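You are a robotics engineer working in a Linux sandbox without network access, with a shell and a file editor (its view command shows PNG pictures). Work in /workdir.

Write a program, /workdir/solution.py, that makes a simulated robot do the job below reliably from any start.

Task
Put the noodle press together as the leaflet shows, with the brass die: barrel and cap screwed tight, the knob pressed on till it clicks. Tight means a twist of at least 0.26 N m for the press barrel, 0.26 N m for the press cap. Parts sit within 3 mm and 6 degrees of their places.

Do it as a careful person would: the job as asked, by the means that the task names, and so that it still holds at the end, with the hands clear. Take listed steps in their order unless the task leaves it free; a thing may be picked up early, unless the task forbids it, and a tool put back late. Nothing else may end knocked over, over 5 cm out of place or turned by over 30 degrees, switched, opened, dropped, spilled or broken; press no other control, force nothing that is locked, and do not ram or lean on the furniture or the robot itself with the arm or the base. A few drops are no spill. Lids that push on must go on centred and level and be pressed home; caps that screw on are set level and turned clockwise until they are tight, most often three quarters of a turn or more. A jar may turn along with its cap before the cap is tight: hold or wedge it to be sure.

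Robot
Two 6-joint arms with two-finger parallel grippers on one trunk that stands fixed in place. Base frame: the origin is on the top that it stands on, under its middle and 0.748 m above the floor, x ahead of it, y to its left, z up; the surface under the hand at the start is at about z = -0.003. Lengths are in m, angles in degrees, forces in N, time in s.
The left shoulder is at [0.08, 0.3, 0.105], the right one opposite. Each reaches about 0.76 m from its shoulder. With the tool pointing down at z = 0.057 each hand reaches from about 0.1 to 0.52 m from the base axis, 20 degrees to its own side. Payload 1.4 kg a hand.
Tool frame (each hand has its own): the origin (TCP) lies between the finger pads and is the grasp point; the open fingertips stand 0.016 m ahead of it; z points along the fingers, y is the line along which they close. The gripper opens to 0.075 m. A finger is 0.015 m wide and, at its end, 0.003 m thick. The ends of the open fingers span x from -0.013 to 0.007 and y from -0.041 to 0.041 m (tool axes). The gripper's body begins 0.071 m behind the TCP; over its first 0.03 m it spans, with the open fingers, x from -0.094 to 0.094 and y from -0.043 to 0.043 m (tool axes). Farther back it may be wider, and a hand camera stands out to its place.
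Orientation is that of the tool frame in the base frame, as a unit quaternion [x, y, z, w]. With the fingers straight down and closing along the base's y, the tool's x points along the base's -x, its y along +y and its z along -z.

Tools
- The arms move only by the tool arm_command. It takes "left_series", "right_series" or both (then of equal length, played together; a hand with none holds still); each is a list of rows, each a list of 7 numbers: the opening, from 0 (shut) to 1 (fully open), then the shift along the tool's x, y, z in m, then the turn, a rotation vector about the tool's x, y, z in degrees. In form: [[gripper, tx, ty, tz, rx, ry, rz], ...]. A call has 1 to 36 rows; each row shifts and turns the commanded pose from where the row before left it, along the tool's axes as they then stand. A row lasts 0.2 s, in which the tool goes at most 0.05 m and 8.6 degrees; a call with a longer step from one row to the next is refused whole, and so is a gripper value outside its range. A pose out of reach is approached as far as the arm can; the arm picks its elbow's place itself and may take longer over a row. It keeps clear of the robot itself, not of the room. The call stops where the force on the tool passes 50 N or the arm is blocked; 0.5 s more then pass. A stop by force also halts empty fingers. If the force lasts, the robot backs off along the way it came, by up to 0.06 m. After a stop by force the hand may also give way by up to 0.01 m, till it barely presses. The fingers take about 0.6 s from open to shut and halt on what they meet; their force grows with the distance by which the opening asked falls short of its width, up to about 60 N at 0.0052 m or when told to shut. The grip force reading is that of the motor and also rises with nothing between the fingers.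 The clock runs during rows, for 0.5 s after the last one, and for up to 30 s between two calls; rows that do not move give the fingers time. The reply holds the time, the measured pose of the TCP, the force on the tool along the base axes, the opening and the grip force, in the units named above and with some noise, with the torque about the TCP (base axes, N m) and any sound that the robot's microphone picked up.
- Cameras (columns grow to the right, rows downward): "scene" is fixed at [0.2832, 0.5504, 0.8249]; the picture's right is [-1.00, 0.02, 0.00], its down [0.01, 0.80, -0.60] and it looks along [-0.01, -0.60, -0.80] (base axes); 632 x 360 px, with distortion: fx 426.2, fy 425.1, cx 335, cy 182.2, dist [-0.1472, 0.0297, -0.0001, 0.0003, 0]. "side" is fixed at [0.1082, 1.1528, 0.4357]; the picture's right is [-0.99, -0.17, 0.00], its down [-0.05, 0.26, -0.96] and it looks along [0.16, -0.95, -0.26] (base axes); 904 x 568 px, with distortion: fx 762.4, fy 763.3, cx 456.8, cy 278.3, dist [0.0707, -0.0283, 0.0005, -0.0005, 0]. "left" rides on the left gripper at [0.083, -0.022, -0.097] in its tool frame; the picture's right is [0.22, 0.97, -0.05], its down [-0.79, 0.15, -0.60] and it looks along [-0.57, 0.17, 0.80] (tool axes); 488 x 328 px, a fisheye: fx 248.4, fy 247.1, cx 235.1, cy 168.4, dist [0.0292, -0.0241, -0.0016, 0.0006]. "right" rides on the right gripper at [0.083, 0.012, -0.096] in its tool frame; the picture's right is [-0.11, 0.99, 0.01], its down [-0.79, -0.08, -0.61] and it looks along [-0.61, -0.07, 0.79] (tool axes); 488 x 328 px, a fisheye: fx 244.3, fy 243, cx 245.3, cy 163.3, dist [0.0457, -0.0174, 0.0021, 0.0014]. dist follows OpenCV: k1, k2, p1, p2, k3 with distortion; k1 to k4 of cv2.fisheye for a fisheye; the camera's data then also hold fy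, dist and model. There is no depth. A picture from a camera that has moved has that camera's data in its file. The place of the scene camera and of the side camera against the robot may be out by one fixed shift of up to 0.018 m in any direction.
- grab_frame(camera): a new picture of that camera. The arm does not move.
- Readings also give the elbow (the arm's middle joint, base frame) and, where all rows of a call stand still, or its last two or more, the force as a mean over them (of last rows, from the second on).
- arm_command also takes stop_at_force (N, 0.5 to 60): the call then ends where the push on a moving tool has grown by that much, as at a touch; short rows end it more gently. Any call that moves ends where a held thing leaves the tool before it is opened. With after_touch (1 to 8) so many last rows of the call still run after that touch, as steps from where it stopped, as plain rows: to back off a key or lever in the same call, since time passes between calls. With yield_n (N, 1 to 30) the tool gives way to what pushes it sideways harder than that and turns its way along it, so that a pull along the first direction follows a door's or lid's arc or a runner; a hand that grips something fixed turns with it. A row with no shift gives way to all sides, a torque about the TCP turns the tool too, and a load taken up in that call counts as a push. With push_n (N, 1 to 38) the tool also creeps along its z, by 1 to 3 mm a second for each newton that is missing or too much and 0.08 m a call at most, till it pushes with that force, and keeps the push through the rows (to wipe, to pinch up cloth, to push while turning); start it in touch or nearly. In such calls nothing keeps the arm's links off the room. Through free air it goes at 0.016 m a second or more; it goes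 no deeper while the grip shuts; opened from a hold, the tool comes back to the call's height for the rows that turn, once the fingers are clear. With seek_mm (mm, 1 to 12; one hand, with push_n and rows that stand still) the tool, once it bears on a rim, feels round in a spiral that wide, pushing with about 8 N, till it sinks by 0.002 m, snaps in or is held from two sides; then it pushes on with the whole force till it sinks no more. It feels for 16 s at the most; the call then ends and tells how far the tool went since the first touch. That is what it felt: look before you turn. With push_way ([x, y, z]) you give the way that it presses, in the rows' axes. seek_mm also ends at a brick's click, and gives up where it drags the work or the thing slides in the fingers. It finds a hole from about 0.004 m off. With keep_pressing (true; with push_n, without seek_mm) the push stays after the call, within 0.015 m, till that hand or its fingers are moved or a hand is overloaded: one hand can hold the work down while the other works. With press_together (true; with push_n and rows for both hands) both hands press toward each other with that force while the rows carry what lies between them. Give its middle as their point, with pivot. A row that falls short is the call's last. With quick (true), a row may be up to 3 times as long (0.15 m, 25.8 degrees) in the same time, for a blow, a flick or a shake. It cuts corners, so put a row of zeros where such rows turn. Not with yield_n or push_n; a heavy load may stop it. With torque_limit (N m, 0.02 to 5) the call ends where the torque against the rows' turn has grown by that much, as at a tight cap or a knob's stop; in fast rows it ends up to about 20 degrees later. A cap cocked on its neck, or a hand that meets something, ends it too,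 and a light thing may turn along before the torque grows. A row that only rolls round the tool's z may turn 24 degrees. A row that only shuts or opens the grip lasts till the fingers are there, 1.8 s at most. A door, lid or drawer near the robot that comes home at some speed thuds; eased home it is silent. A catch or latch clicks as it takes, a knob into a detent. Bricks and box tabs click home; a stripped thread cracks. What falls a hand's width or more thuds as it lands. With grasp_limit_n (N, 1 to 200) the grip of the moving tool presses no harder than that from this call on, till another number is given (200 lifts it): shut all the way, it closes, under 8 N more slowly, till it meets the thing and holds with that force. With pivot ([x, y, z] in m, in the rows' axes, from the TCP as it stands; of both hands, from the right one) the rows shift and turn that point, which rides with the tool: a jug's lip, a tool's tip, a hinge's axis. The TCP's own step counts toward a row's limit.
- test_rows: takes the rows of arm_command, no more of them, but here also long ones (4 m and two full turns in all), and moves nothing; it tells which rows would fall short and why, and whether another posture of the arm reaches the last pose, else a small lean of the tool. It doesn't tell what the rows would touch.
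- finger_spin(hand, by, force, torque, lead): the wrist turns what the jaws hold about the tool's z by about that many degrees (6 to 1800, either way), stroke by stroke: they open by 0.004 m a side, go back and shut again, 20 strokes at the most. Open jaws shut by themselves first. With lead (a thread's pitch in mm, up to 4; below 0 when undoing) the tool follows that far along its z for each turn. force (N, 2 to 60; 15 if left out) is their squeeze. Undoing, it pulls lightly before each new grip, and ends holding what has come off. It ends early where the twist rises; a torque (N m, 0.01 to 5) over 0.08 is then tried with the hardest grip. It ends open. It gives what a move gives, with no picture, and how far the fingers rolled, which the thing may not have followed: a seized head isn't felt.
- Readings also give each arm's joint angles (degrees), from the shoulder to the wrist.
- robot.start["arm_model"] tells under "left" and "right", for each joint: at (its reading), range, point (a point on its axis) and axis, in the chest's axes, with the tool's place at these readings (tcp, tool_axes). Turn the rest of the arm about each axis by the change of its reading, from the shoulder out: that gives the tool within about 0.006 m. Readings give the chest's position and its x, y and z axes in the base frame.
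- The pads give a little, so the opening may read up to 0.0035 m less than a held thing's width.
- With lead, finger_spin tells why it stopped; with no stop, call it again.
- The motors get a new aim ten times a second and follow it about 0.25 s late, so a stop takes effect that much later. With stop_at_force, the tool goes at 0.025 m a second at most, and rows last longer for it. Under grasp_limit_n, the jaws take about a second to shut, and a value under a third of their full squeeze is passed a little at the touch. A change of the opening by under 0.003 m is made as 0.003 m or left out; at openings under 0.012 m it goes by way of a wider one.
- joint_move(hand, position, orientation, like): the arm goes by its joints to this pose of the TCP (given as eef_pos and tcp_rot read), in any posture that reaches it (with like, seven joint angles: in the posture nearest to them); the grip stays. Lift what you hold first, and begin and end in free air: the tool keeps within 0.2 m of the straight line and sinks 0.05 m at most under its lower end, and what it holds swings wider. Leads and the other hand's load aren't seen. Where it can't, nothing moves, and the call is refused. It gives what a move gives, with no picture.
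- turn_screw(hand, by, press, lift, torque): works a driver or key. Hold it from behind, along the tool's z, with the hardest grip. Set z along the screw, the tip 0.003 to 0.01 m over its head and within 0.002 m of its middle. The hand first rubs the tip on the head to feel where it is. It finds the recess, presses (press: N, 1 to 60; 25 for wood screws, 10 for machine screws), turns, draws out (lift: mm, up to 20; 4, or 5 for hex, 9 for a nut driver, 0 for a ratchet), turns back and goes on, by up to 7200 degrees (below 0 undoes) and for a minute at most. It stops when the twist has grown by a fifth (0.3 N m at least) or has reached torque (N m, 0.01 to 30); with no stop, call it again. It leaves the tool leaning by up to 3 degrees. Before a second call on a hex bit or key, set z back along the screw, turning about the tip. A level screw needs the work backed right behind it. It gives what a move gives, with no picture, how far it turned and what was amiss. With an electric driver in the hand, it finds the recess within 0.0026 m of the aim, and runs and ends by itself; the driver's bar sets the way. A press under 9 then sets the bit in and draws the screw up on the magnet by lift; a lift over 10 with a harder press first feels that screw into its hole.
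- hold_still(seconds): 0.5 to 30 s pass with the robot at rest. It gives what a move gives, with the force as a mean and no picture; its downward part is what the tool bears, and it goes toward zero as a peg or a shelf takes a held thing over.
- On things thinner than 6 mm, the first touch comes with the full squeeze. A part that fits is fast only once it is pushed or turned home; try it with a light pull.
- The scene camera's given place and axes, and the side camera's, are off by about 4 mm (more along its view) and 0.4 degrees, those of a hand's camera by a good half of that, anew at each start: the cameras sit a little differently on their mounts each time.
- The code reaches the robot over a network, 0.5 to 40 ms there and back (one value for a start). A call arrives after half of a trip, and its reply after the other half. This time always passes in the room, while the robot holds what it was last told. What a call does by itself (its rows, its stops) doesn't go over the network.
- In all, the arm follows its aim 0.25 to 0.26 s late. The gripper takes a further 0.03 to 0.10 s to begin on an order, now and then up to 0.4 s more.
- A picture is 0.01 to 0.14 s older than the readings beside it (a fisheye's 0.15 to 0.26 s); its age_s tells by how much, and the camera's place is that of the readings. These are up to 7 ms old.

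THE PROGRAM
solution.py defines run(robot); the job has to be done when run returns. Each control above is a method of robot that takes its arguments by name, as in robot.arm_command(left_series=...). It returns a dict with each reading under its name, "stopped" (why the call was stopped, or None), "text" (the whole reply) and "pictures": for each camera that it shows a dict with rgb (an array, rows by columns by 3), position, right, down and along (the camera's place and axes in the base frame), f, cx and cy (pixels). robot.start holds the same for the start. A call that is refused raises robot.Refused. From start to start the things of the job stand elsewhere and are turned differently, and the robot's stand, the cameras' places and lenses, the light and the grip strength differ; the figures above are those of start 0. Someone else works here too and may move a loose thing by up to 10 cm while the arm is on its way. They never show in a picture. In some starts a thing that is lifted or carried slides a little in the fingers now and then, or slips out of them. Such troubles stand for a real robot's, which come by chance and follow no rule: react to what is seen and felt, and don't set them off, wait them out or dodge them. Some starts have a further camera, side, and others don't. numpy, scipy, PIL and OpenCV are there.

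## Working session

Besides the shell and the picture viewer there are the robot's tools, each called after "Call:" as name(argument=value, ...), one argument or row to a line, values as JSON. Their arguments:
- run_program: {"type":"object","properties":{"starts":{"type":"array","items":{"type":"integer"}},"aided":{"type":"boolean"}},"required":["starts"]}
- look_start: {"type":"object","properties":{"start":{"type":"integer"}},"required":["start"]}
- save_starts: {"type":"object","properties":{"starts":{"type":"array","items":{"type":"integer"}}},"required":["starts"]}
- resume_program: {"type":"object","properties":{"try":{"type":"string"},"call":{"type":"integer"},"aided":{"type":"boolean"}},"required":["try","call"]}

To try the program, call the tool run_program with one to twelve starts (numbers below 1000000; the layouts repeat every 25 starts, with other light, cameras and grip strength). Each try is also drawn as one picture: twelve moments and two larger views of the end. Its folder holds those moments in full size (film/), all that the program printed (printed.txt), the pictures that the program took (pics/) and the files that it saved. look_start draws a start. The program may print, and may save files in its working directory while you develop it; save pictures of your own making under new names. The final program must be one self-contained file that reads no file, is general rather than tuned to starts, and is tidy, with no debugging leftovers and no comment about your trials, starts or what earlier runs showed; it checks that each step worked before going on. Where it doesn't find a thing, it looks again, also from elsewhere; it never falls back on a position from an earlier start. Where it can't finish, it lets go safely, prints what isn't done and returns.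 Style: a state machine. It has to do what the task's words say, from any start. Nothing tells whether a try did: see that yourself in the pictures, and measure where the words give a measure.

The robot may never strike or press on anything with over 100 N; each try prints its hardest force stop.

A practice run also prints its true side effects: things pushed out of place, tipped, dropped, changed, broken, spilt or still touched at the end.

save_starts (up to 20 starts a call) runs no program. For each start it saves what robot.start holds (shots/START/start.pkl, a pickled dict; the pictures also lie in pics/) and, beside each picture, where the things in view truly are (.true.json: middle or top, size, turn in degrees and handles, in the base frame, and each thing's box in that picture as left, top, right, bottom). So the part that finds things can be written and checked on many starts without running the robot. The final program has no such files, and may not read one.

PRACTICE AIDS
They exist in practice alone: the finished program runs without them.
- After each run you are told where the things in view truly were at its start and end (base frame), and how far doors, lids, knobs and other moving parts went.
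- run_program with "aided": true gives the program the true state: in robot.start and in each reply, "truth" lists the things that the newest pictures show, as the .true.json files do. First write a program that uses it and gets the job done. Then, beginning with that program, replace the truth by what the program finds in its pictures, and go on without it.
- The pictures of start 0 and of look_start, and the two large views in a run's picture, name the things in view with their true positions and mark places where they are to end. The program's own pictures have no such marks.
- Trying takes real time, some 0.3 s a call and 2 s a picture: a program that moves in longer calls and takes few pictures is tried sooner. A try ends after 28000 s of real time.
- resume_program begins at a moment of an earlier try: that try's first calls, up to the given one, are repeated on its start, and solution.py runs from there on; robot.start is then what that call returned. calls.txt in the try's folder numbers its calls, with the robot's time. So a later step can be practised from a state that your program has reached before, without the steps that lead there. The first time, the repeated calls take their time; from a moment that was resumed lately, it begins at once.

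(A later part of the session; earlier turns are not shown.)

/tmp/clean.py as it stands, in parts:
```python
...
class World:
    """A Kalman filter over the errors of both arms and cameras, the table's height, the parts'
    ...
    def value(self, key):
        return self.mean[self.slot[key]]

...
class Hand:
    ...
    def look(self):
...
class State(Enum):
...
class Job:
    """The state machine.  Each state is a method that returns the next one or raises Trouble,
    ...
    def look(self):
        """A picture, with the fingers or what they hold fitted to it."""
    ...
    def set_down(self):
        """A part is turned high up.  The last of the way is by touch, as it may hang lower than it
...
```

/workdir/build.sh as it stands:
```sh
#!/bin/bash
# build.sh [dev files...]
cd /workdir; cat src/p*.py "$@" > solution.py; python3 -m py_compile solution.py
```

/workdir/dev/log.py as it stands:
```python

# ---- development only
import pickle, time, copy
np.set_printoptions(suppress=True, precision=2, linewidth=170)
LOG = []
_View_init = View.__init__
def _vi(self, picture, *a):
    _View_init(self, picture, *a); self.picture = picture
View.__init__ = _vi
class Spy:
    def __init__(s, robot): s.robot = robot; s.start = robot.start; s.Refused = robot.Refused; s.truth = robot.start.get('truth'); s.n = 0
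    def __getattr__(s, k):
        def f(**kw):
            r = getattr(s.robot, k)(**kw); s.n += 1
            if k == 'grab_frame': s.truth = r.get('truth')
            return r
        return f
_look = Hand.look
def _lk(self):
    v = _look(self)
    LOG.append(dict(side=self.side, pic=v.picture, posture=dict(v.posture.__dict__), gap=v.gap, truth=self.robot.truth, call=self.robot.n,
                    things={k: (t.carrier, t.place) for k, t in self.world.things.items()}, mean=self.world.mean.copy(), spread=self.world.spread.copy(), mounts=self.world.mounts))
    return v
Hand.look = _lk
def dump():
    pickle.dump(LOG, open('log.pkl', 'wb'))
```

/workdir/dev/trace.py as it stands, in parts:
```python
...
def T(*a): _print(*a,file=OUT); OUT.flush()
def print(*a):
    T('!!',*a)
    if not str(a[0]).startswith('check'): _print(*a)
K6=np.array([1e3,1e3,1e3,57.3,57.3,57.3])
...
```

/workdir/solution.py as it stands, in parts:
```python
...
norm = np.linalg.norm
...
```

Call:
run_program(
  starts=[703,704,705,706,707,708,709,710,711,712],
)

```text
start 703: the program ran to its end; ended at 1188 s after 981 calls; force stops 0; side effects: none; picture: runs/035_start703/film.png
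truly, at the start (base frame, m): press stand middle [0.364, 0.054, 0.048], turned -44.0 degrees; brass die middle [0.253, 0.327, 0.006], turned 132.0 degrees; press piston middle [0.371, -0.205, 0.069], turned 10.0 degrees; press barrel middle [0.387, 0.372, 0.05], turned -115.0 degrees; press cap middle [0.208, -0.157, 0.013], turned 145.0 degrees; wooden knob middle [0.232, -0.274, 0.022], turned -125.0 degrees; blue tray middle [0.307, -0.249, 0.004], turned -89.0 degrees; blue tray middle [0.34, 0.405, 0.004], turned -101.0 degrees; star die middle [0.279, 0.458, 0.006], turned 169.0 degrees; noodle press leaflet middle [0.638, 0.023, 0.131], turned -92.0 degrees
truly, at the end (base frame, m): press stand middle [0.364, 0.054, 0.048], turned -44.0 degrees; brass die middle [0.363, 0.055, 0.097], turned 57.0 degrees; press piston middle [0.364, 0.055, 0.167], turned 41.0 degrees; press barrel middle [0.364, 0.054, 0.135], turned -88.0 degrees; press cap middle [0.364, 0.054, 0.184], turned -97.0 degrees; wooden knob middle [0.364, 0.055, 0.239], turned -63.0 degrees; star die middle [0.279, 0.458, 0.006], turned 169.0 degrees; blue tray middle [0.34, 0.405, 0.004], turned -101.0 degrees; blue tray middle [0.307, -0.249, 0.004], turned -89.0 degrees
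CARRY: the knob has slid in the fingers
The press is together.

start 704: the program ran to its end; ended at 1247 s after 1012 calls; force stops 0; side effects: none; picture: runs/035_start704/film.png
truly, at the start (base frame, m): press stand middle [0.394, 0.096, 0.041], turned 3.0 degrees; brass die middle [0.223, 0.334, 0.001], turned -108.0 degrees; press piston middle [0.433, -0.076, 0.061], turned -137.0 degrees; press barrel middle [0.328, 0.389, 0.043], turned 3.0 degrees; press cap middle [0.302, -0.085, 0.007], turned 107.0 degrees; wooden knob middle [0.346, -0.252, 0.016], turned -94.0 degrees; blue tray middle [0.389, -0.161, -0.001], turned -80.0 degrees; blue tray middle [0.277, 0.436, -0.001], turned -82.0 degrees; noodle press leaflet middle [0.605, 0.176, 0.125], turned -80.0 degrees; star die middle [0.202, 0.465, 0.001], turned -172.0 degrees
truly, at the end (base frame, m): press stand middle [0.394, 0.096, 0.041], turned 3.0 degrees; brass die middle [0.394, 0.096, 0.089], turned -92.0 degrees; press piston middle [0.395, 0.096, 0.157], turned -128.0 degrees; press barrel middle [0.394, 0.096, 0.126], turned -32.0 degrees; press cap middle [0.394, 0.096, 0.172], turned 140.0 degrees; wooden knob middle [0.395, 0.096, 0.226], turned -81.0 degrees; star die middle [0.202, 0.465, 0.001], turned -172.0 degrees; blue tray middle [0.277, 0.436, -0.001], turned -82.0 degrees; blue tray middle [0.389, -0.161, -0.001], turned -80.0 degrees
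CARRY: the barrel has slid in the fingers
CARRY: the barrel has slid in the fingers
The press is together.

start 705: the program ran to its end; ended at 1249 s after 1019 calls; force stops 0; side effects: none; picture: runs/035_start705/film.png
truly, at the start (base frame, m): press stand middle [0.411, 0.09, 0.044], turned 85.0 degrees; brass die middle [0.25, 0.311, 0.005], turned -169.0 degrees; press piston middle [0.36, -0.181, 0.064], turned -137.0 degrees; press barrel middle [0.367, 0.359, 0.046], turned 6.0 degrees; press cap middle [0.202, -0.157, 0.011], turned 67.0 degrees; wooden knob middle [0.303, -0.297, 0.02], turned 46.0 degrees; blue tray middle [0.313, -0.225, 0.003], turned -93.0 degrees; blue tray middle [0.324, 0.38, 0.003], turned -91.0 degrees; star die middle [0.255, 0.422, 0.005], turned 179.0 degrees; noodle press leaflet middle [0.637, 0.05, 0.13], turned -94.0 degrees
truly, at the end (base frame, m): press stand middle [0.411, 0.089, 0.044], turned 85.0 degrees; brass die middle [0.411, 0.089, 0.09], turned 126.0 degrees; press piston middle [0.411, 0.089, 0.156], turned -109.0 degrees; press barrel middle [0.411, 0.089, 0.126], turned -61.0 degrees; press cap middle [0.411, 0.089, 0.172], turned 144.0 degrees; wooden knob middle [0.411, 0.089, 0.224], turned 109.0 degrees; star die middle [0.255, 0.422, 0.005], turned 179.0 degrees; blue tray middle [0.324, 0.38, 0.003], turned -91.0 degrees; blue tray middle [0.313, -0.225, 0.003], turned -93.0 degrees
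The press is together.

start 706: the program ran to its end; ended at 1063 s after 885 calls; force stops 0; side effects: none; picture: runs/035_start706/film.png
truly, at the start (base frame, m): press stand middle [0.299, 0.289, 0.043], turned -167.0 degrees; brass die middle [0.152, 0.498, 0.005], turned -75.0 degrees; press piston middle [0.338, 0.071, 0.063], turned -161.0 degrees; press barrel middle [0.261, 0.568, 0.046], turned -35.0 degrees; press cap middle [0.181, 0.106, 0.011], turned -89.0 degrees; wooden knob middle [0.25, 0.082, 0.019], turned 154.0 degrees; noodle press leaflet middle [0.525, 0.338, 0.13], turned -84.0 degrees; blue tray middle [0.26, 0.005, 0.003], turned -85.0 degrees; blue tray middle [0.219, 0.588, 0.003], turned -91.0 degrees; star die middle [0.149, 0.629, 0.005], turned 179.0 degrees
truly, at the end (base frame, m): press stand middle [0.297, 0.288, 0.043], turned -167.0 degrees; brass die middle [0.297, 0.288, 0.089], turned -172.0 degrees; press piston middle [0.298, 0.288, 0.155], turned -124.0 degrees; press barrel middle [0.297, 0.288, 0.125], turned -155.0 degrees; press cap middle [0.297, 0.288, 0.17], turned -69.0 degrees; wooden knob middle [0.298, 0.288, 0.222], turned -160.0 degrees; blue tray middle [0.219, 0.588, 0.003], turned -91.0 degrees; star die middle [0.149, 0.629, 0.005], turned 179.0 degrees; noodle press leaflet middle [0.525, 0.338, 0.13], turned -84.0 degrees
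The press is together.

start 707: the program ran to its end; ended at 1229 s after 1014 calls; force stops 0; side effects: none; picture: runs/035_start707/film.png
truly, at the start (base frame, m): press stand middle [0.333, 0.165, 0.044], turned -87.0 degrees; brass die middle [0.267, 0.37, 0.003], turned -95.0 degrees; press piston middle [0.402, -0.181, 0.065], turned 72.0 degrees; press barrel middle [0.366, 0.421, 0.046], turned 151.0 degrees; press cap middle [0.325, -0.133, 0.009], turned 105.0 degrees; wooden knob middle [0.239, -0.213, 0.018], turned 47.0 degrees; blue tray middle [0.325, -0.211, 0.001], turned -95.0 degrees; blue tray middle [0.3, 0.443, 0.001], turned -84.0 degrees; noodle press leaflet middle [0.607, 0.116, 0.128], turned -89.0 degrees; star die middle [0.227, 0.476, 0.003], turned -174.0 degrees
truly, at the end (base frame, m): press stand middle [0.334, 0.165, 0.044], turned -87.0 degrees; brass die middle [0.333, 0.165, 0.093], turned -152.0 degrees; press piston middle [0.333, 0.165, 0.163], turned 107.0 degrees; press barrel middle [0.334, 0.165, 0.131], turned 49.0 degrees; press cap middle [0.334, 0.165, 0.179], turned 80.0 degrees; wooden knob middle [0.333, 0.165, 0.234], turned 90.0 degrees; star die middle [0.227, 0.476, 0.003], turned -174.0 degrees; blue tray middle [0.3, 0.443, 0.001], turned -84.0 degrees; blue tray middle [0.325, -0.211, 0.001], turned -95.0 degrees
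CARRY: the die has slipped out of the fingers
TAKE: the cap has slipped out of the fingers
The press is together.

start 708: the program ran to its end; ended at 1063 s after 893 calls; force stops 0; side effects: none; picture: runs/035_start708/film.png
truly, at the start (base frame, m): press stand middle [0.354, 0.289, 0.041], turned -90.0 degrees; brass die middle [0.329, 0.529, 0.0], turned -123.0 degrees; press piston middle [0.33, -0.037, 0.061], turned -85.0 degrees; press barrel middle [0.427, 0.561, 0.043], turned -44.0 degrees; press cap middle [0.125, -0.096, 0.007], turned -135.0 degrees; wooden knob middle [0.241, 0.025, 0.015], turned 162.0 degrees; star die middle [0.337, 0.659, 0.0], turned 164.0 degrees; blue tray middle [0.393, 0.601, -0.002], turned -106.0 degrees; blue tray middle [0.251, -0.046, -0.002], turned -109.0 degrees
truly, at the end (base frame, m): press stand middle [0.354, 0.289, 0.041], turned -89.0 degrees; brass die middle [0.354, 0.289, 0.089], turned -150.0 degrees; press piston middle [0.354, 0.289, 0.157], turned -35.0 degrees; press barrel middle [0.354, 0.289, 0.126], turned -102.0 degrees; press cap middle [0.354, 0.289, 0.173], turned 1.0 degrees; wooden knob middle [0.354, 0.289, 0.228], turned -145.0 degrees; star die middle [0.337, 0.659, 0.0], turned 164.0 degrees; blue tray middle [0.393, 0.601, -0.002], turned -106.0 degrees
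The press is together.

start 709: the program ran to its end; ended at 1192 s after 995 calls; force stops 0; side effects: none; picture: runs/035_start709/film.png
truly, at the start (base frame, m): press stand middle [0.434, 0.226, 0.047], turned -30.0 degrees; brass die middle [0.387, 0.48, 0.005], turned -19.0 degrees; press piston middle [0.401, 0.061, 0.067], turned 101.0 degrees; press barrel middle [0.484, 0.499, 0.049], turned -103.0 degrees; press cap middle [0.274, 0.059, 0.012], turned 19.0 degrees; wooden knob middle [0.337, -0.055, 0.02], turned -137.0 degrees; star die middle [0.379, 0.593, 0.005], turned 166.0 degrees; blue tray middle [0.438, 0.537, 0.003], turned -104.0 degrees; blue tray middle [0.323, -0.018, 0.003], turned -96.0 degrees
truly, at the end (base frame, m): press stand middle [0.433, 0.229, 0.047], turned -33.0 degrees; brass die middle [0.433, 0.229, 0.095], turned -91.0 degrees; press piston middle [0.432, 0.229, 0.165], turned 124.0 degrees; press barrel middle [0.433, 0.229, 0.133], turned 95.0 degrees; press cap middle [0.433, 0.229, 0.181], turned -80.0 degrees; wooden knob middle [0.432, 0.229, 0.236], turned -95.0 degrees; star die middle [0.379, 0.593, 0.005], turned 166.0 degrees; blue tray middle [0.438, 0.537, 0.003], turned -104.0 degrees
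TAKE: the fingers have missed the die
CHOOSE: stopped in row 3 (left hand): the held thing left the tool; the commanded pose is now the measured one
The press is together.

start 710: the program ran to its end; ended at 1052 s after 901 calls; force stops 0; side effects: none; picture: runs/035_start710/film.png
truly, at the start (base frame, m): press stand middle [0.425, 0.195, 0.043], turned -14.0 degrees; brass die middle [0.356, 0.474, 0.003], turned -2.0 degrees; press piston middle [0.361, -0.061, 0.063], turned -135.0 degrees; press barrel middle [0.497, 0.469, 0.045], turned 146.0 degrees; press cap middle [0.222, -0.046, 0.009], turned 107.0 degrees; wooden knob middle [0.218, 0.043, 0.018], turned 130.0 degrees; star die middle [0.384, 0.572, 0.003], turned 164.0 degrees; blue tray middle [0.44, 0.514, 0.001], turned -106.0 degrees; blue tray middle [0.296, -0.1, 0.001], turned -109.0 degrees
truly, at the end (base frame, m): press stand middle [0.424, 0.197, 0.043], turned -18.0 degrees; brass die middle [0.424, 0.198, 0.09], turned -53.0 degrees; press piston middle [0.424, 0.197, 0.158], turned -103.0 degrees; press barrel middle [0.424, 0.197, 0.127], turned 137.0 degrees; press cap middle [0.424, 0.197, 0.173], turned -176.0 degrees; wooden knob middle [0.424, 0.197, 0.227], turned 172.0 degrees; star die middle [0.384, 0.572, 0.003], turned 164.0 degrees; blue tray middle [0.44, 0.514, 0.001], turned -106.0 degrees; blue tray middle [0.296, -0.1, 0.001], turned -109.0 degrees
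CARRY: the cap has slipped out of the fingers
The press is together.

start 711: the program ran to its end; ended at 1127 s after 917 calls; force stops 0; side effects: none; picture: runs/035_start711/film.png
truly, at the start (base frame, m): press stand middle [0.344, 0.086, 0.041], turned 159.0 degrees; brass die middle [0.245, 0.308, 0.0], turned -123.0 degrees; press piston middle [0.402, -0.126, 0.061], turned -40.0 degrees; press barrel middle [0.364, 0.31, 0.043], turned 21.0 degrees; press cap middle [0.299, -0.182, 0.006], turned 150.0 degrees; wooden knob middle [0.301, -0.284, 0.015], turned 25.0 degrees; blue tray middle [0.311, 0.365, -0.002], turned -85.0 degrees; blue tray middle [0.332, -0.198, -0.002], turned -88.0 degrees; star die middle [0.238, 0.399, 0.0], turned -175.0 degrees; noodle press leaflet middle [0.602, 0.091, 0.124], turned -90.0 degrees
truly, at the end (base frame, m): press stand middle [0.344, 0.086, 0.041], turned 157.0 degrees; brass die middle [0.344, 0.086, 0.088], turned 150.0 degrees; press piston middle [0.344, 0.085, 0.157], turned -11.0 degrees; press barrel middle [0.344, 0.086, 0.126], turned 106.0 degrees; press cap middle [0.344, 0.086, 0.173], turned -56.0 degrees; wooden knob middle [0.344, 0.085, 0.228], turned 75.0 degrees; star die middle [0.238, 0.399, 0.0], turned -175.0 degrees; blue tray middle [0.311, 0.365, -0.002], turned -85.0 degrees; blue tray middle [0.332, -0.198, -0.002], turned -88.0 degrees
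INSERT: the piston has slid in the fingers
TAKE: the knob is not where it was
The press is together.

start 712: the program ran to its end; ended at 1210 s after 1004 calls; force stops 0; side effects: none; picture: runs/035_start712/film.png
truly, at the start (base frame, m): press stand middle [0.458, 0.22, 0.042], turned 78.0 degrees; brass die middle [0.388, 0.551, 0.002], turned -94.0 degrees; press piston middle [0.409, -0.029, 0.062], turned 103.0 degrees; press barrel middle [0.514, 0.543, 0.044], turned 136.0 degrees; press cap middle [0.334, 0.055, 0.008], turned -13.0 degrees; wooden knob middle [0.239, -0.029, 0.017], turned -74.0 degrees; star die middle [0.403, 0.633, 0.002], turned 167.0 degrees; blue tray middle [0.331, -0.053, 0.0], turned -102.0 degrees; blue tray middle [0.462, 0.578, 0.0], turned -103.0 degrees
truly, at the end (base frame, m): press stand middle [0.46, 0.221, 0.042], turned 75.0 degrees; brass die middle [0.46, 0.221, 0.09], turned -144.0 degrees; press piston middle [0.46, 0.222, 0.158], turned 132.0 degrees; press barrel middle [0.46, 0.221, 0.127], turned -143.0 degrees; press cap middle [0.46, 0.221, 0.173], turned -151.0 degrees; wooden knob middle [0.46, 0.222, 0.227], turned -17.0 degrees; star die middle [0.403, 0.633, 0.002], turned 167.0 degrees; blue tray middle [0.462, 0.578, 0.0], turned -103.0 degrees
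TAKE: the knob is not where it was
The press is together.
```

```bash
cd /workdir && md5sum solution.py && cat > /tmp/meas.py <<'E'
import numpy as np,glob,cv2
# true end middles in mm: stand, die, piston, barrel, cap, knob
E={703:[(364,54,48),(363,55,97),(364,55,167),(364,54,135),(364,54,184),(364,55,239)],
704:[(394,96,41),(394,96,89),(395,96,157),(394,96,126),(394,96,172),(395,96,226)],
705:[(411,89,44),(411,89,90),(411,89,156),(411,89,126),(411,89,172),(411,89,224)],
706:[(297,288,43),(297,288,89),(298,288,155),(297,288,125),(297,288,170),(298,288,222)],
707:[(334,165,44),(333,165,93),(333,165,163),(334,165,131),(334,165,179),(333,165,234)],
708:[(354,289,41),(354,289,89),(354,289,157),(354,289,126),(354,289,173),(354,289,228)],
709:[(433,229,47),(433,229,95),(432,229,165),(433,229,133),(433,229,181),(432,229,236)],
710:[(424,197,43),(424,198,90),(424,197,158),(424,197,127),(424,197,173),(424,197,227)],
711:[(344,86,41),(344,86,88),(344,85,157),(344,86,126),(344,86,173),(344,85,228)],
712:[(460,221,42),(460,221,90),(460,222,158),(460,221,127),(460,221,173),(460,222,227)]}
ref=np.array([47.4,115.5,84.3,130.6,184.2])   # seated heights over the stand's middle in the traced tries
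for s,p in E.items():
    d=np.array(p[1:])-p[0]; k=d[:,2]@ref/(ref@ref)
    print(s,'size %.3f'%k,'off axis %.1f'%np.linalg.norm(d[:,:2],axis=1).max(),'height off %.1f'%abs(d[:,2]-k*ref).max())
ims=[]
for s in E:
    f=sorted(glob.glob(f'runs/035_start{s}/pics/*.png'),key=lambda f:int(f.split('/')[-1].split('_')[0]))
    f=[x for x in f if 'left' in x or 'right' in x][-1]
    im=cv2.resize(cv2.imread(f)[::-1,::-1],(366,246)); cv2.putText(im,f'{s} '+f.split('/')[-1],(5,238),0,.5,(0,255,255)); ims.append(im)
ims+=[ims[0]*0]*2
cv2.imwrite('/tmp/m.png',np.vstack([np.hstack(ims[i:i+4]) for i in (0,4,8)]))
E
python3 /tmp/meas.py
```

```text
f209eaea9f29e84b9a2337bdb5b02fd0  solution.py
703 size 1.036 off axis 1.4 height off 0.7
704 size 1.005 off axis 1.0 height off 0.4
705 size 0.976 off axis 0.0 height off 0.7
706 size 0.972 off axis 1.0 height off 0.2
707 size 1.032 off axis 1.0 height off 0.2
708 size 1.011 off axis 0.0 height off 0.8
709 size 1.024 off axis 1.0 height off 0.6
710 size 0.997 off axis 1.0 height off 0.3
711 size 1.011 off axis 1.0 height off 0.9
712 size 1.005 off axis 1.0 height off 0.4
```

View /tmp/m.png

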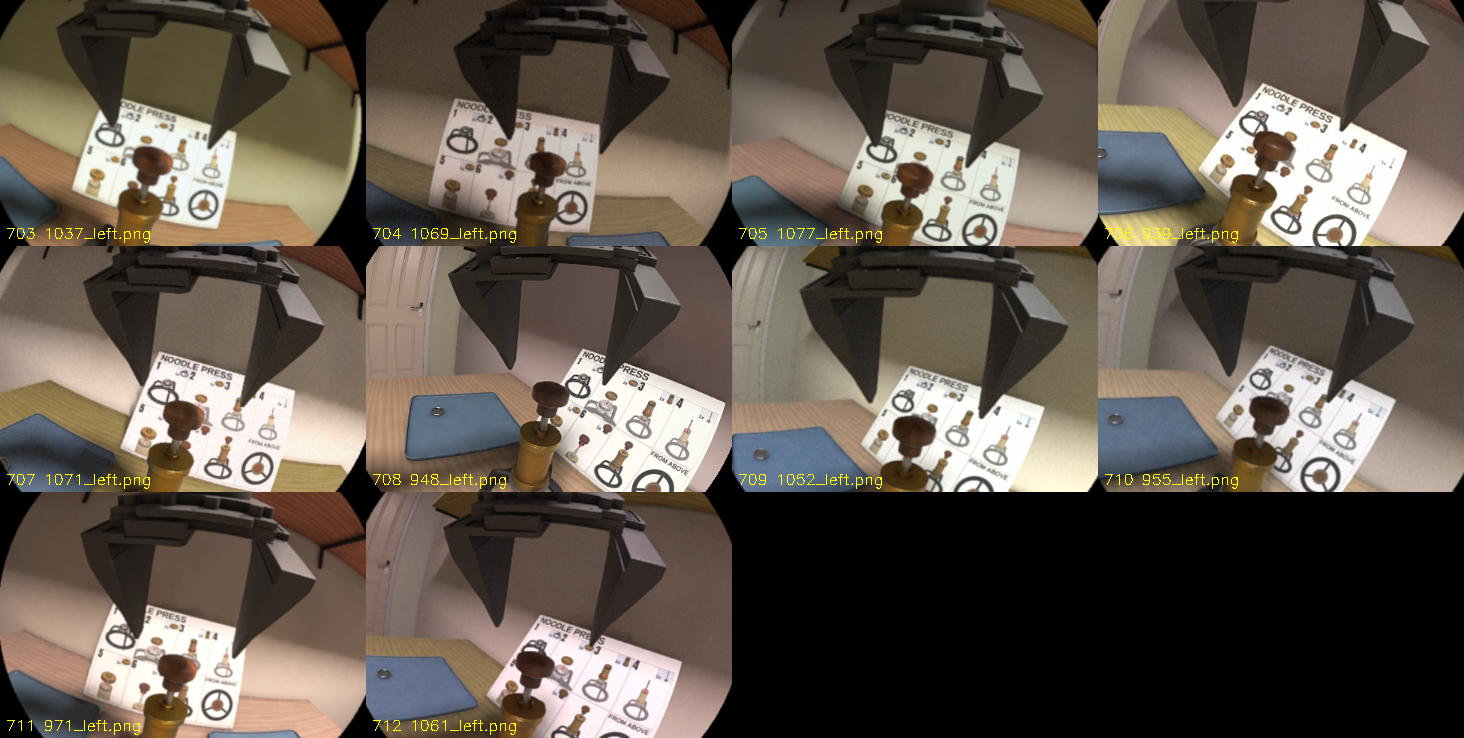

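Call:
run_program(
  starts=[713,714,715,716,717,718,719,720,721,722],
)

```text
start 713: the program ran to its end; ended at 1065 s after 876 calls; force stops 0; side effects: none; picture: runs/036_start713/film.png
truly, at the start (base frame, m): press stand middle [0.359, 0.097, 0.047], turned 109.0 degrees; brass die middle [0.212, 0.323, 0.007], turned 33.0 degrees; press piston middle [0.387, -0.175, 0.067], turned 94.0 degrees; press barrel middle [0.362, 0.345, 0.049], turned -81.0 degrees; press cap middle [0.338, -0.107, 0.013], turned 118.0 degrees; wooden knob middle [0.222, -0.182, 0.022], turned -87.0 degrees; blue tray middle [0.322, -0.217, 0.005], turned -93.0 degrees; blue tray middle [0.289, 0.386, 0.005], turned -93.0 degrees; star die middle [0.221, 0.429, 0.007], turned 177.0 degrees; noodle press leaflet middle [0.606, 0.099, 0.131], turned -87.0 degrees
truly, at the end (base frame, m): press stand middle [0.369, 0.094, 0.047], turned 99.0 degrees; brass die middle [0.369, 0.094, 0.095], turned 54.0 degrees; press piston middle [0.369, 0.094, 0.163], turned 123.0 degrees; press barrel middle [0.369, 0.094, 0.132], turned -115.0 degrees; press cap middle [0.369, 0.094, 0.179], turned 155.0 degrees; wooden knob middle [0.369, 0.094, 0.233], turned -50.0 degrees; star die middle [0.221, 0.429, 0.007], turned 177.0 degrees; blue tray middle [0.289, 0.386, 0.005], turned -93.0 degrees; blue tray middle [0.322, -0.217, 0.005], turned -93.0 degrees
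The press is together.

start 714: the program ran to its end; ended at 1086 s after 866 calls; force stops 0; side effects: none; picture: runs/036_start714/film.png
truly, at the start (base frame, m): press stand middle [0.39, 0.01, 0.045], turned 97.0 degrees; brass die middle [0.248, 0.254, 0.004], turned 69.0 degrees; press piston middle [0.382, -0.245, 0.065], turned 92.0 degrees; press barrel middle [0.374, 0.272, 0.047], turned -177.0 degrees; press cap middle [0.277, -0.197, 0.01], turned 83.0 degrees; wooden knob middle [0.183, -0.277, 0.019], turned -88.0 degrees; blue tray middle [0.316, 0.333, 0.002], turned -99.0 degrees; blue tray middle [0.309, -0.294, 0.002], turned -91.0 degrees; star die middle [0.254, 0.384, 0.004], turned 171.0 degrees; noodle press leaflet middle [0.6, 0.012, 0.129], turned -91.0 degrees
truly, at the end (base frame, m): press stand middle [0.388, 0.009, 0.045], turned 97.0 degrees; brass die middle [0.388, 0.009, 0.093], turned 10.0 degrees; press piston middle [0.388, 0.009, 0.162], turned 123.0 degrees; press barrel middle [0.388, 0.009, 0.131], turned -27.0 degrees; press cap middle [0.388, 0.009, 0.178], turned -133.0 degrees; wooden knob middle [0.388, 0.009, 0.233], turned -1.0 degrees; star die middle [0.254, 0.384, 0.004], turned 171.0 degrees; blue tray middle [0.316, 0.333, 0.002], turned -99.0 degrees; blue tray middle [0.309, -0.294, 0.002], turned -91.0 degrees
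The press is together.

start 715: the program ran to its end; ended at 626 s after 497 calls; force stops 0; side effects: none; picture: runs/036_start715/film.png
truly, at the start (base frame, m): press stand middle [0.304, 0.377, 0.037], turned -81.0 degrees; brass die middle [0.117, 0.608, -0.002], turned -108.0 degrees; press piston middle [0.342, 0.15, 0.057], turned -42.0 degrees; press barrel middle [0.253, 0.663, 0.039], turned -7.0 degrees; press cap middle [0.177, -0.008, 0.005], turned -7.0 degrees; wooden knob middle [0.182, 0.095, 0.013], turned 128.0 degrees; noodle press leaflet middle [0.554, 0.435, 0.123], turned -80.0 degrees; blue tray middle [0.292, 0.049, -0.003], turned -62.0 degrees
truly, at the end (base frame, m): press stand middle [0.304, 0.377, 0.037], turned -81.0 degrees; brass die middle [0.117, 0.608, -0.002], turned -108.0 degrees; press piston middle [0.342, 0.15, 0.057], turned -42.0 degrees; press barrel middle [0.253, 0.663, 0.039], turned -7.0 degrees; press cap middle [0.177, -0.008, 0.005], turned -7.0 degrees; wooden knob middle [0.182, 0.095, 0.013], turned 128.0 degrees; blue tray middle [0.196, 0.687, -0.003], turned -85.0 degrees; star die middle [0.123, 0.721, -0.002], turned -175.0 degrees; noodle press leaflet middle [0.554, 0.435, 0.123], turned -80.0 degrees
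TAKE: the fingers have missed the die
TAKE: the fingers have missed the die
TAKE: the fingers have missed the die
TAKE: the fingers have missed the die
TAKE: the fingers have missed the die
TAKE: the fingers have missed the die
TAKE: the fingers have missed the die
TAKE: the fingers have missed the die
TAKE: the fingers have missed the die
TAKE: the fingers have missed the die
TAKE: the fingers have missed the die
TAKE: the fingers have missed the die
TAKE: the fingers have missed the die
TAKE: the fingers have missed the die
TAKE: the fingers have missed the die
TAKE: the fingers have missed the die
Not done: die, barrel, piston, cap, knob.

start 716: the program ran to its end; ended at 1234 s after 1016 calls; force stops 0; side effects: none; picture: runs/036_start716/film.png
truly, at the start (base frame, m): press stand middle [0.401, 0.049, 0.049], turned -106.0 degrees; brass die middle [0.311, 0.341, 0.008], turned 103.0 degrees; press piston middle [0.383, -0.176, 0.07], turned -106.0 degrees; press barrel middle [0.435, 0.311, 0.051], turned 74.0 degrees; press cap middle [0.251, -0.149, 0.014], turned -38.0 degrees; wooden knob middle [0.201, -0.296, 0.023], turned -37.0 degrees; blue tray middle [0.389, 0.383, 0.006], turned -98.0 degrees; blue tray middle [0.316, -0.255, 0.006], turned -92.0 degrees; star die middle [0.325, 0.432, 0.008], turned 172.0 degrees; noodle press leaflet middle [0.64, 0.013, 0.132], turned -95.0 degrees
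truly, at the end (base frame, m): press stand middle [0.4, 0.05, 0.049], turned -107.0 degrees; brass die middle [0.4, 0.049, 0.098], turned 41.0 degrees; press piston middle [0.4, 0.05, 0.168], turned -81.0 degrees; press barrel middle [0.4, 0.05, 0.136], turned -30.0 degrees; press cap middle [0.4, 0.05, 0.184], turned -94.0 degrees; wooden knob middle [0.4, 0.05, 0.24], turned 2.0 degrees; star die middle [0.325, 0.432, 0.008], turned 172.0 degrees; blue tray middle [0.389, 0.383, 0.006], turned -98.0 degrees; blue tray middle [0.316, -0.255, 0.006], turned -92.0 degrees
TAKE: the cap is not where it was
The press is together.

start 717: the program ran to its end; ended at 1182 s after 976 calls; force stops 0; side effects: none; picture: runs/036_start717/film.png
truly, at the start (base frame, m): press stand middle [0.371, 0.082, 0.041], turned -87.0 degrees; brass die middle [0.302, 0.339, -0.001], turned 127.0 degrees; press piston middle [0.39, -0.17, 0.061], turned 21.0 degrees; press barrel middle [0.399, 0.356, 0.043], turned 126.0 degrees; press cap middle [0.243, -0.3, 0.005], turned 78.0 degrees; wooden knob middle [0.204, -0.15, 0.014], turned 178.0 degrees; blue tray middle [0.335, -0.228, -0.003], turned -92.0 degrees; blue tray middle [0.357, 0.41, -0.003], turned -100.0 degrees; star die middle [0.295, 0.462, -0.001], turned 170.0 degrees; noodle press leaflet middle [0.626, 0.079, 0.124], turned -92.0 degrees
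truly, at the end (base frame, m): press stand middle [0.37, 0.081, 0.041], turned -88.0 degrees; brass die middle [0.37, 0.081, 0.09], turned 107.0 degrees; press piston middle [0.37, 0.082, 0.16], turned 49.0 degrees; press barrel middle [0.37, 0.081, 0.128], turned -6.0 degrees; press cap middle [0.37, 0.081, 0.177], turned -9.0 degrees; wooden knob middle [0.37, 0.082, 0.233], turned -145.0 degrees; star die middle [0.295, 0.462, -0.001], turned 170.0 degrees; blue tray middle [0.357, 0.41, -0.003], turned -100.0 degrees; blue tray middle [0.335, -0.228, -0.003], turned -92.0 degrees
TAKE: the die is not where it was
The press is together.

start 718: the program ran to its end; ended at 941 s after 797 calls; force stops 0; side effects: none; picture: runs/036_start718/film.png
truly, at the start (base frame, m): press stand middle [0.358, 0.189, 0.039], turned -77.0 degrees; brass die middle [0.226, 0.41, -0.002], turned 109.0 degrees; press piston middle [0.431, -0.077, 0.059], turned -123.0 degrees; press barrel middle [0.332, 0.432, 0.041], turned 102.0 degrees; press cap middle [0.316, -0.139, 0.004], turned 83.0 degrees; wooden knob middle [0.271, -0.193, 0.013], turned 147.0 degrees; star die middle [0.211, 0.506, -0.002], turned -178.0 degrees; blue tray middle [0.283, 0.468, -0.004], turned -88.0 degrees; blue tray middle [0.356, -0.137, -0.004], turned -86.0 degrees
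truly, at the end (base frame, m): press stand middle [0.359, 0.188, 0.039], turned -78.0 degrees; brass die middle [0.358, 0.188, 0.087], turned 9.0 degrees; press piston middle [0.359, 0.188, 0.156], turned -100.0 degrees; press barrel middle [0.359, 0.188, 0.125], turned -110.0 degrees; press cap middle [0.359, 0.188, 0.172], turned -13.0 degrees; wooden knob middle [0.359, 0.188, 0.227], turned -167.0 degrees; star die middle [0.211, 0.506, -0.002], turned -178.0 degrees; blue tray middle [0.283, 0.468, -0.004], turned -88.0 degrees; blue tray middle [0.356, -0.137, -0.004], turned -86.0 degrees
The press is together.

start 719: the program ran to its end; ended at 1109 s after 928 calls; force stops 0; side effects: none; picture: runs/036_start719/film.png
truly, at the start (base frame, m): press stand middle [0.471, 0.202, 0.041], turned -117.0 degrees; brass die middle [0.561, 0.458, 0.001], turned 36.0 degrees; press piston middle [0.325, -0.014, 0.06], turned -177.0 degrees; press barrel middle [0.666, 0.419, 0.043], turned 170.0 degrees; press cap middle [0.207, 0.039, 0.007], turned -109.0 degrees; wooden knob middle [0.16, -0.056, 0.016], turned -27.0 degrees; blue tray middle [0.257, -0.039, -0.001], turned -125.0 degrees; noodle press leaflet middle [0.66, 0.046, 0.126], turned -126.0 degrees; star die middle [0.596, 0.564, 0.001], turned 152.0 degrees
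truly, at the end (base frame, m): press stand middle [0.474, 0.209, 0.041], turned -128.0 degrees; brass die middle [0.474, 0.209, 0.088], turned -6.0 degrees; press piston middle [0.474, 0.208, 0.155], turned -151.0 degrees; press barrel middle [0.474, 0.209, 0.124], turned 98.0 degrees; press cap middle [0.474, 0.209, 0.17], turned -107.0 degrees; wooden knob middle [0.474, 0.208, 0.224], turned 49.0 degrees
The press is together.

start 720: the program ran to its end; ended at 1159 s after 951 calls; force stops 0; side effects: none; picture: runs/036_start720/film.png
truly, at the start (base frame, m): press stand middle [0.428, 0.12, 0.045], turned -121.0 degrees; brass die middle [0.505, 0.45, 0.005], turned -125.0 degrees; press piston middle [0.35, -0.042, 0.065], turned -160.0 degrees; press barrel middle [0.606, 0.385, 0.047], turned 160.0 degrees; press cap middle [0.221, -0.048, 0.011], turned 108.0 degrees; wooden knob middle [0.149, 0.01, 0.02], turned -75.0 degrees; blue tray middle [0.24, -0.061, 0.003], turned -126.0 degrees; blue tray middle [0.579, 0.476, 0.003], turned -125.0 degrees; star die middle [0.544, 0.549, 0.005], turned 145.0 degrees; noodle press leaflet middle [0.648, 0.04, 0.13], turned -124.0 degrees
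truly, at the end (base frame, m): press stand middle [0.427, 0.121, 0.045], turned -121.0 degrees; brass die middle [0.427, 0.12, 0.093], turned -136.0 degrees; press piston middle [0.428, 0.121, 0.161], turned -143.0 degrees; press barrel middle [0.427, 0.121, 0.13], turned 66.0 degrees; press cap middle [0.427, 0.121, 0.176], turned 84.0 degrees; wooden knob middle [0.428, 0.121, 0.23], turned -29.0 degrees; star die middle [0.544, 0.549, 0.005], turned 145.0 degrees
TAKE: the die is not where it was
TAKE: the cap has slipped out of the fingers
The press is together.

start 721: the program ran to its end; ended at 1161 s after 972 calls; force stops 0; side effects: none; picture: runs/036_start721/film.png
truly, at the start (base frame, m): press stand middle [0.404, 0.125, 0.042], turned -19.0 degrees; brass die middle [0.216, 0.317, 0.001], turned 138.0 degrees; press piston middle [0.414, -0.108, 0.062], turned -37.0 degrees; press barrel middle [0.352, 0.365, 0.044], turned 106.0 degrees; press cap middle [0.342, -0.082, 0.007], turned 104.0 degrees; wooden knob middle [0.275, -0.213, 0.016], turned -31.0 degrees; blue tray middle [0.343, -0.192, -0.001], turned -84.0 degrees; blue tray middle [0.277, 0.391, -0.001], turned -84.0 degrees; star die middle [0.203, 0.424, 0.001], turned -174.0 degrees; noodle press leaflet middle [0.631, 0.105, 0.125], turned -83.0 degrees
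truly, at the end (base frame, m): press stand middle [0.401, 0.127, 0.042], turned -31.0 degrees; brass die middle [0.4, 0.128, 0.091], turned 167.0 degrees; press piston middle [0.4, 0.128, 0.16], turned -18.0 degrees; press barrel middle [0.401, 0.127, 0.129], turned -104.0 degrees; press cap middle [0.401, 0.127, 0.176], turned -15.0 degrees; wooden knob middle [0.4, 0.128, 0.232], turned 9.0 degrees; star die middle [0.203, 0.424, 0.001], turned -174.0 degrees; blue tray middle [0.277, 0.391, -0.001], turned -84.0 degrees; blue tray middle [0.343, -0.192, -0.001], turned -84.0 degrees
The press is together.

start 722: the program ran to its end; ended at 974 s after 814 calls; force stops 0; side effects: none; picture: runs/036_start722/film.png
truly, at the start (base frame, m): press stand middle [0.411, 0.095, 0.043], turned 37.0 degrees; brass die middle [0.3, 0.372, 0.001], turned 176.0 degrees; press piston middle [0.412, -0.127, 0.063], turned 116.0 degrees; press barrel middle [0.425, 0.368, 0.045], turned 50.0 degrees; press cap middle [0.276, -0.134, 0.008], turned 145.0 degrees; wooden knob middle [0.287, -0.203, 0.016], turned 127.0 degrees; blue tray middle [0.331, -0.193, -0.001], turned -93.0 degrees; blue tray middle [0.361, 0.425, -0.001], turned -90.0 degrees; star die middle [0.291, 0.464, 0.001], turned -180.0 degrees; noodle press leaflet middle [0.655, 0.101, 0.126], turned -96.0 degrees
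truly, at the end (base frame, m): press stand middle [0.41, 0.096, 0.043], turned 37.0 degrees; brass die middle [0.409, 0.096, 0.091], turned 159.0 degrees; press piston middle [0.41, 0.096, 0.161], turned 137.0 degrees; press barrel middle [0.41, 0.096, 0.129], turned 131.0 degrees; press cap middle [0.41, 0.096, 0.177], turned -62.0 degrees; wooden knob middle [0.41, 0.096, 0.232], turned 162.0 degrees; star die middle [0.291, 0.464, 0.001], turned -180.0 degrees; blue tray middle [0.361, 0.425, -0.001], turned -90.0 degrees; blue tray middle [0.331, -0.193, -0.001], turned -93.0 degrees
The press is together.
```

```bash
cd /workdir && cp solution.py /workdir/solution_036.py && rm -rf src_036 && cp -r src src_036 && python3 - <<'E'
import glob,cv2,numpy as np
f=sorted(glob.glob('runs/036_start715/pics/*.png'),key=lambda f:int(f.split('/')[-1].split('_')[0]))
f=[x for x in f if ('left' in x or 'right' in x) and '/000' not in x]
print([x.split('/')[-1] for x in f[:40]])
ims=[]
for x in f[14:22]:
    im=cv2.resize(cv2.imread(x)[::-1,::-1],(366,246)); cv2.putText(im,x.split('/')[-1],(5,238),0,.5,(0,255,255)); ims.append(im)
cv2.imwrite('/tmp/m.png',np.vstack([np.hstack(ims[i:i+4]) for i in (0,4)]))
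E
```

```text
['004_left.png', '007_left.png', '009_left.png', '012_left.png', '014_left.png', '017_left.png', '019_left.png', '023_right.png', '025_right.png', '028_right.png', '030_right.png', '033_right.png', '035_right.png', '038_right.png', '042_left.png', '045_left.png', '047_left.png', '056_left.png', '077_left.png', '079_left.png', '081_left.png', '091_left.png', '110_left.png', '112_left.png', '114_left.png', '123_left.png', '142_left.png', '144_left.png', '146_left.png', '155_left.png', '173_left.png', '175_left.png', '178_left.png', '186_left.png', '203_left.png', '205_left.png', '207_left.png', '210_left.png', '218_left.png', '235_left.png']
```

View /tmp/m.png

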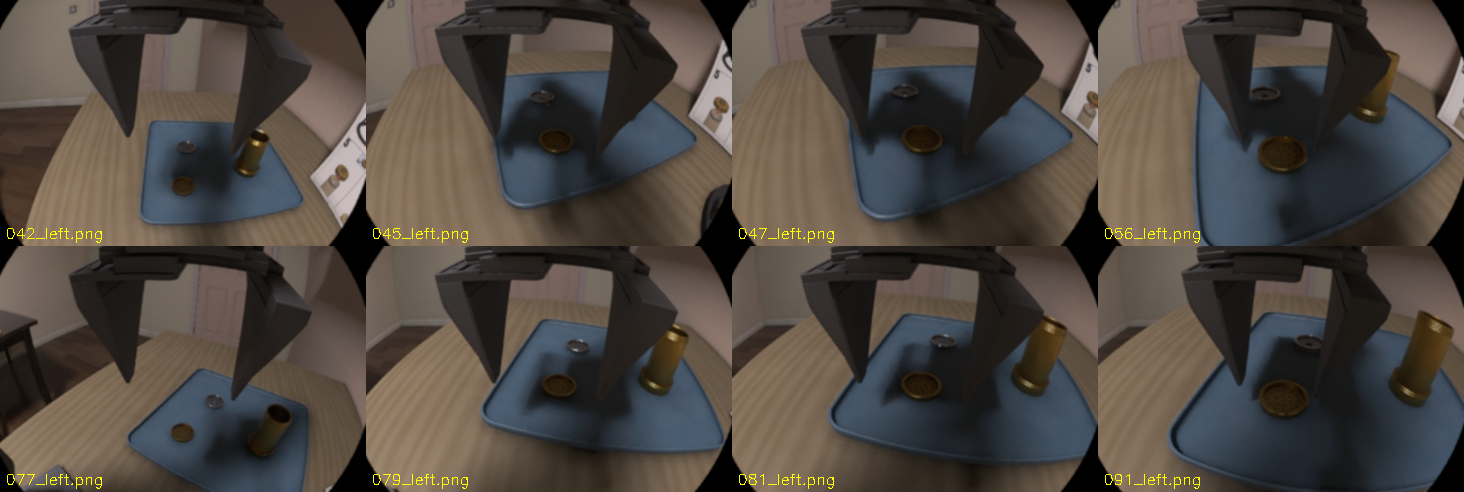

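```bash
cd /workdir && cat > dev/dieonly.py <<'E'

MOST_TROUBLES=4
def _carry(s):
    T('   table %.1f size %.3f'%(s.world.table*1e3,s.world.size),'arm',s.world.value(('arm',s.hand.side))[-6:]*K6,'mount',s.world.value(('mount',s.hand.side))*K6); s.set_down(); return State.END
Job.carry=_carry
_cl=Job.close
def _cl2(s,f):
    T('   before close: table %.1f size %.3f'%(s.world.table*1e3,s.world.size),'tcp',s.hand.position*1e3,'tool',s.world.value(('arm',s.hand.side))[-6:]*K6,'mount',s.world.value(('mount',s.hand.side))*K6,'pic',len(LOG))
    s.hand.look()
    try: _cl(s,f)
    finally: s.hand.look()
Job.close=_cl2
_fit=World.fit
def _fit2(s,v,n):
    FITS.clear(); _fit(s,v,n); T('   fingers pic%d'%(len(LOG)-1),v.side,'%.2f %.0f'%(FITS[-1].quality,FITS[-1].merit),s.value(('mount',v.side))*K6)
World.fit=_fit2
E
./build.sh dev/log.py dev/trace.py dev/dieonly.py
```

```text
(no output)
```

Call:
run_program(
  starts=[715,709],
  aided=true,
)

```text
start 715: the program ran to its end; ended at 162 s after 124 calls; force stops 1, the hardest at 50 N; side effects: none; picture: runs/037_start715/film.png
truly, at the start (base frame, m): press stand middle [0.304, 0.377, 0.037], turned -81.0 degrees; brass die middle [0.117, 0.608, -0.002], turned -108.0 degrees; press piston middle [0.342, 0.15, 0.057], turned -42.0 degrees; press barrel middle [0.253, 0.663, 0.039], turned -7.0 degrees; press cap middle [0.177, -0.008, 0.005], turned -7.0 degrees; wooden knob middle [0.182, 0.095, 0.013], turned 128.0 degrees; noodle press leaflet middle [0.554, 0.435, 0.123], turned -80.0 degrees; blue tray middle [0.292, 0.049, -0.003], turned -62.0 degrees
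truly, at the end (base frame, m): press stand middle [0.304, 0.377, 0.037], turned -81.0 degrees; brass die middle [0.115, 0.594, -0.002], turned -97.0 degrees; press piston middle [0.342, 0.15, 0.057], turned -42.0 degrees; press barrel middle [0.253, 0.663, 0.039], turned -7.0 degrees; press cap middle [0.177, -0.008, 0.005], turned -7.0 degrees; wooden knob middle [0.182, 0.095, 0.013], turned 128.0 degrees; blue tray middle [0.196, 0.687, -0.003], turned -85.0 degrees; star die middle [0.123, 0.721, -0.002], turned -175.0 degrees; noodle press leaflet middle [0.554, 0.435, 0.123], turned -80.0 degrees
TAKE: the fingers have missed the die
CHOOSE: stopped in row 1 (left hand): the force on the tool passed its limit at 50 N (the readings are from after the stop); the commanded pose is now the measured one
TAKE: the fingers have missed the die
TAKE: the fingers have missed the die
Not done: die, barrel, piston, cap, knob.

start 709: the program ran to its end; ended at 173 s after 138 calls; force stops 0; side effects: none; picture: runs/037_start709/film.png
truly, at the start (base frame, m): press stand middle [0.434, 0.226, 0.047], turned -30.0 degrees; brass die middle [0.387, 0.48, 0.005], turned -19.0 degrees; press piston middle [0.401, 0.061, 0.067], turned 101.0 degrees; press barrel middle [0.484, 0.499, 0.049], turned -103.0 degrees; press cap middle [0.274, 0.059, 0.012], turned 19.0 degrees; wooden knob middle [0.337, -0.055, 0.02], turned -137.0 degrees; star die middle [0.379, 0.593, 0.005], turned 166.0 degrees; blue tray middle [0.438, 0.537, 0.003], turned -104.0 degrees; blue tray middle [0.323, -0.018, 0.003], turned -96.0 degrees
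truly, at the end (base frame, m): press stand middle [0.434, 0.226, 0.047], turned -30.0 degrees; brass die middle [0.408, 0.496, 0.005], turned -14.0 degrees; press piston middle [0.401, 0.061, 0.067], turned 101.0 degrees; press barrel middle [0.484, 0.499, 0.049], turned -103.0 degrees; press cap middle [0.274, 0.059, 0.012], turned 19.0 degrees; wooden knob middle [0.337, -0.055, 0.02], turned -137.0 degrees; star die middle [0.379, 0.593, 0.005], turned 166.0 degrees; blue tray middle [0.438, 0.537, 0.003], turned -104.0 degrees; noodle press leaflet middle [0.7, 0.264, 0.13], turned -106.0 degrees
TAKE: stopped in row 3 (left hand): the held thing left the tool; the commanded pose is now the measured one
TAKE: the fingers have missed the die
Not done: die, barrel, piston, cap, knob.
```

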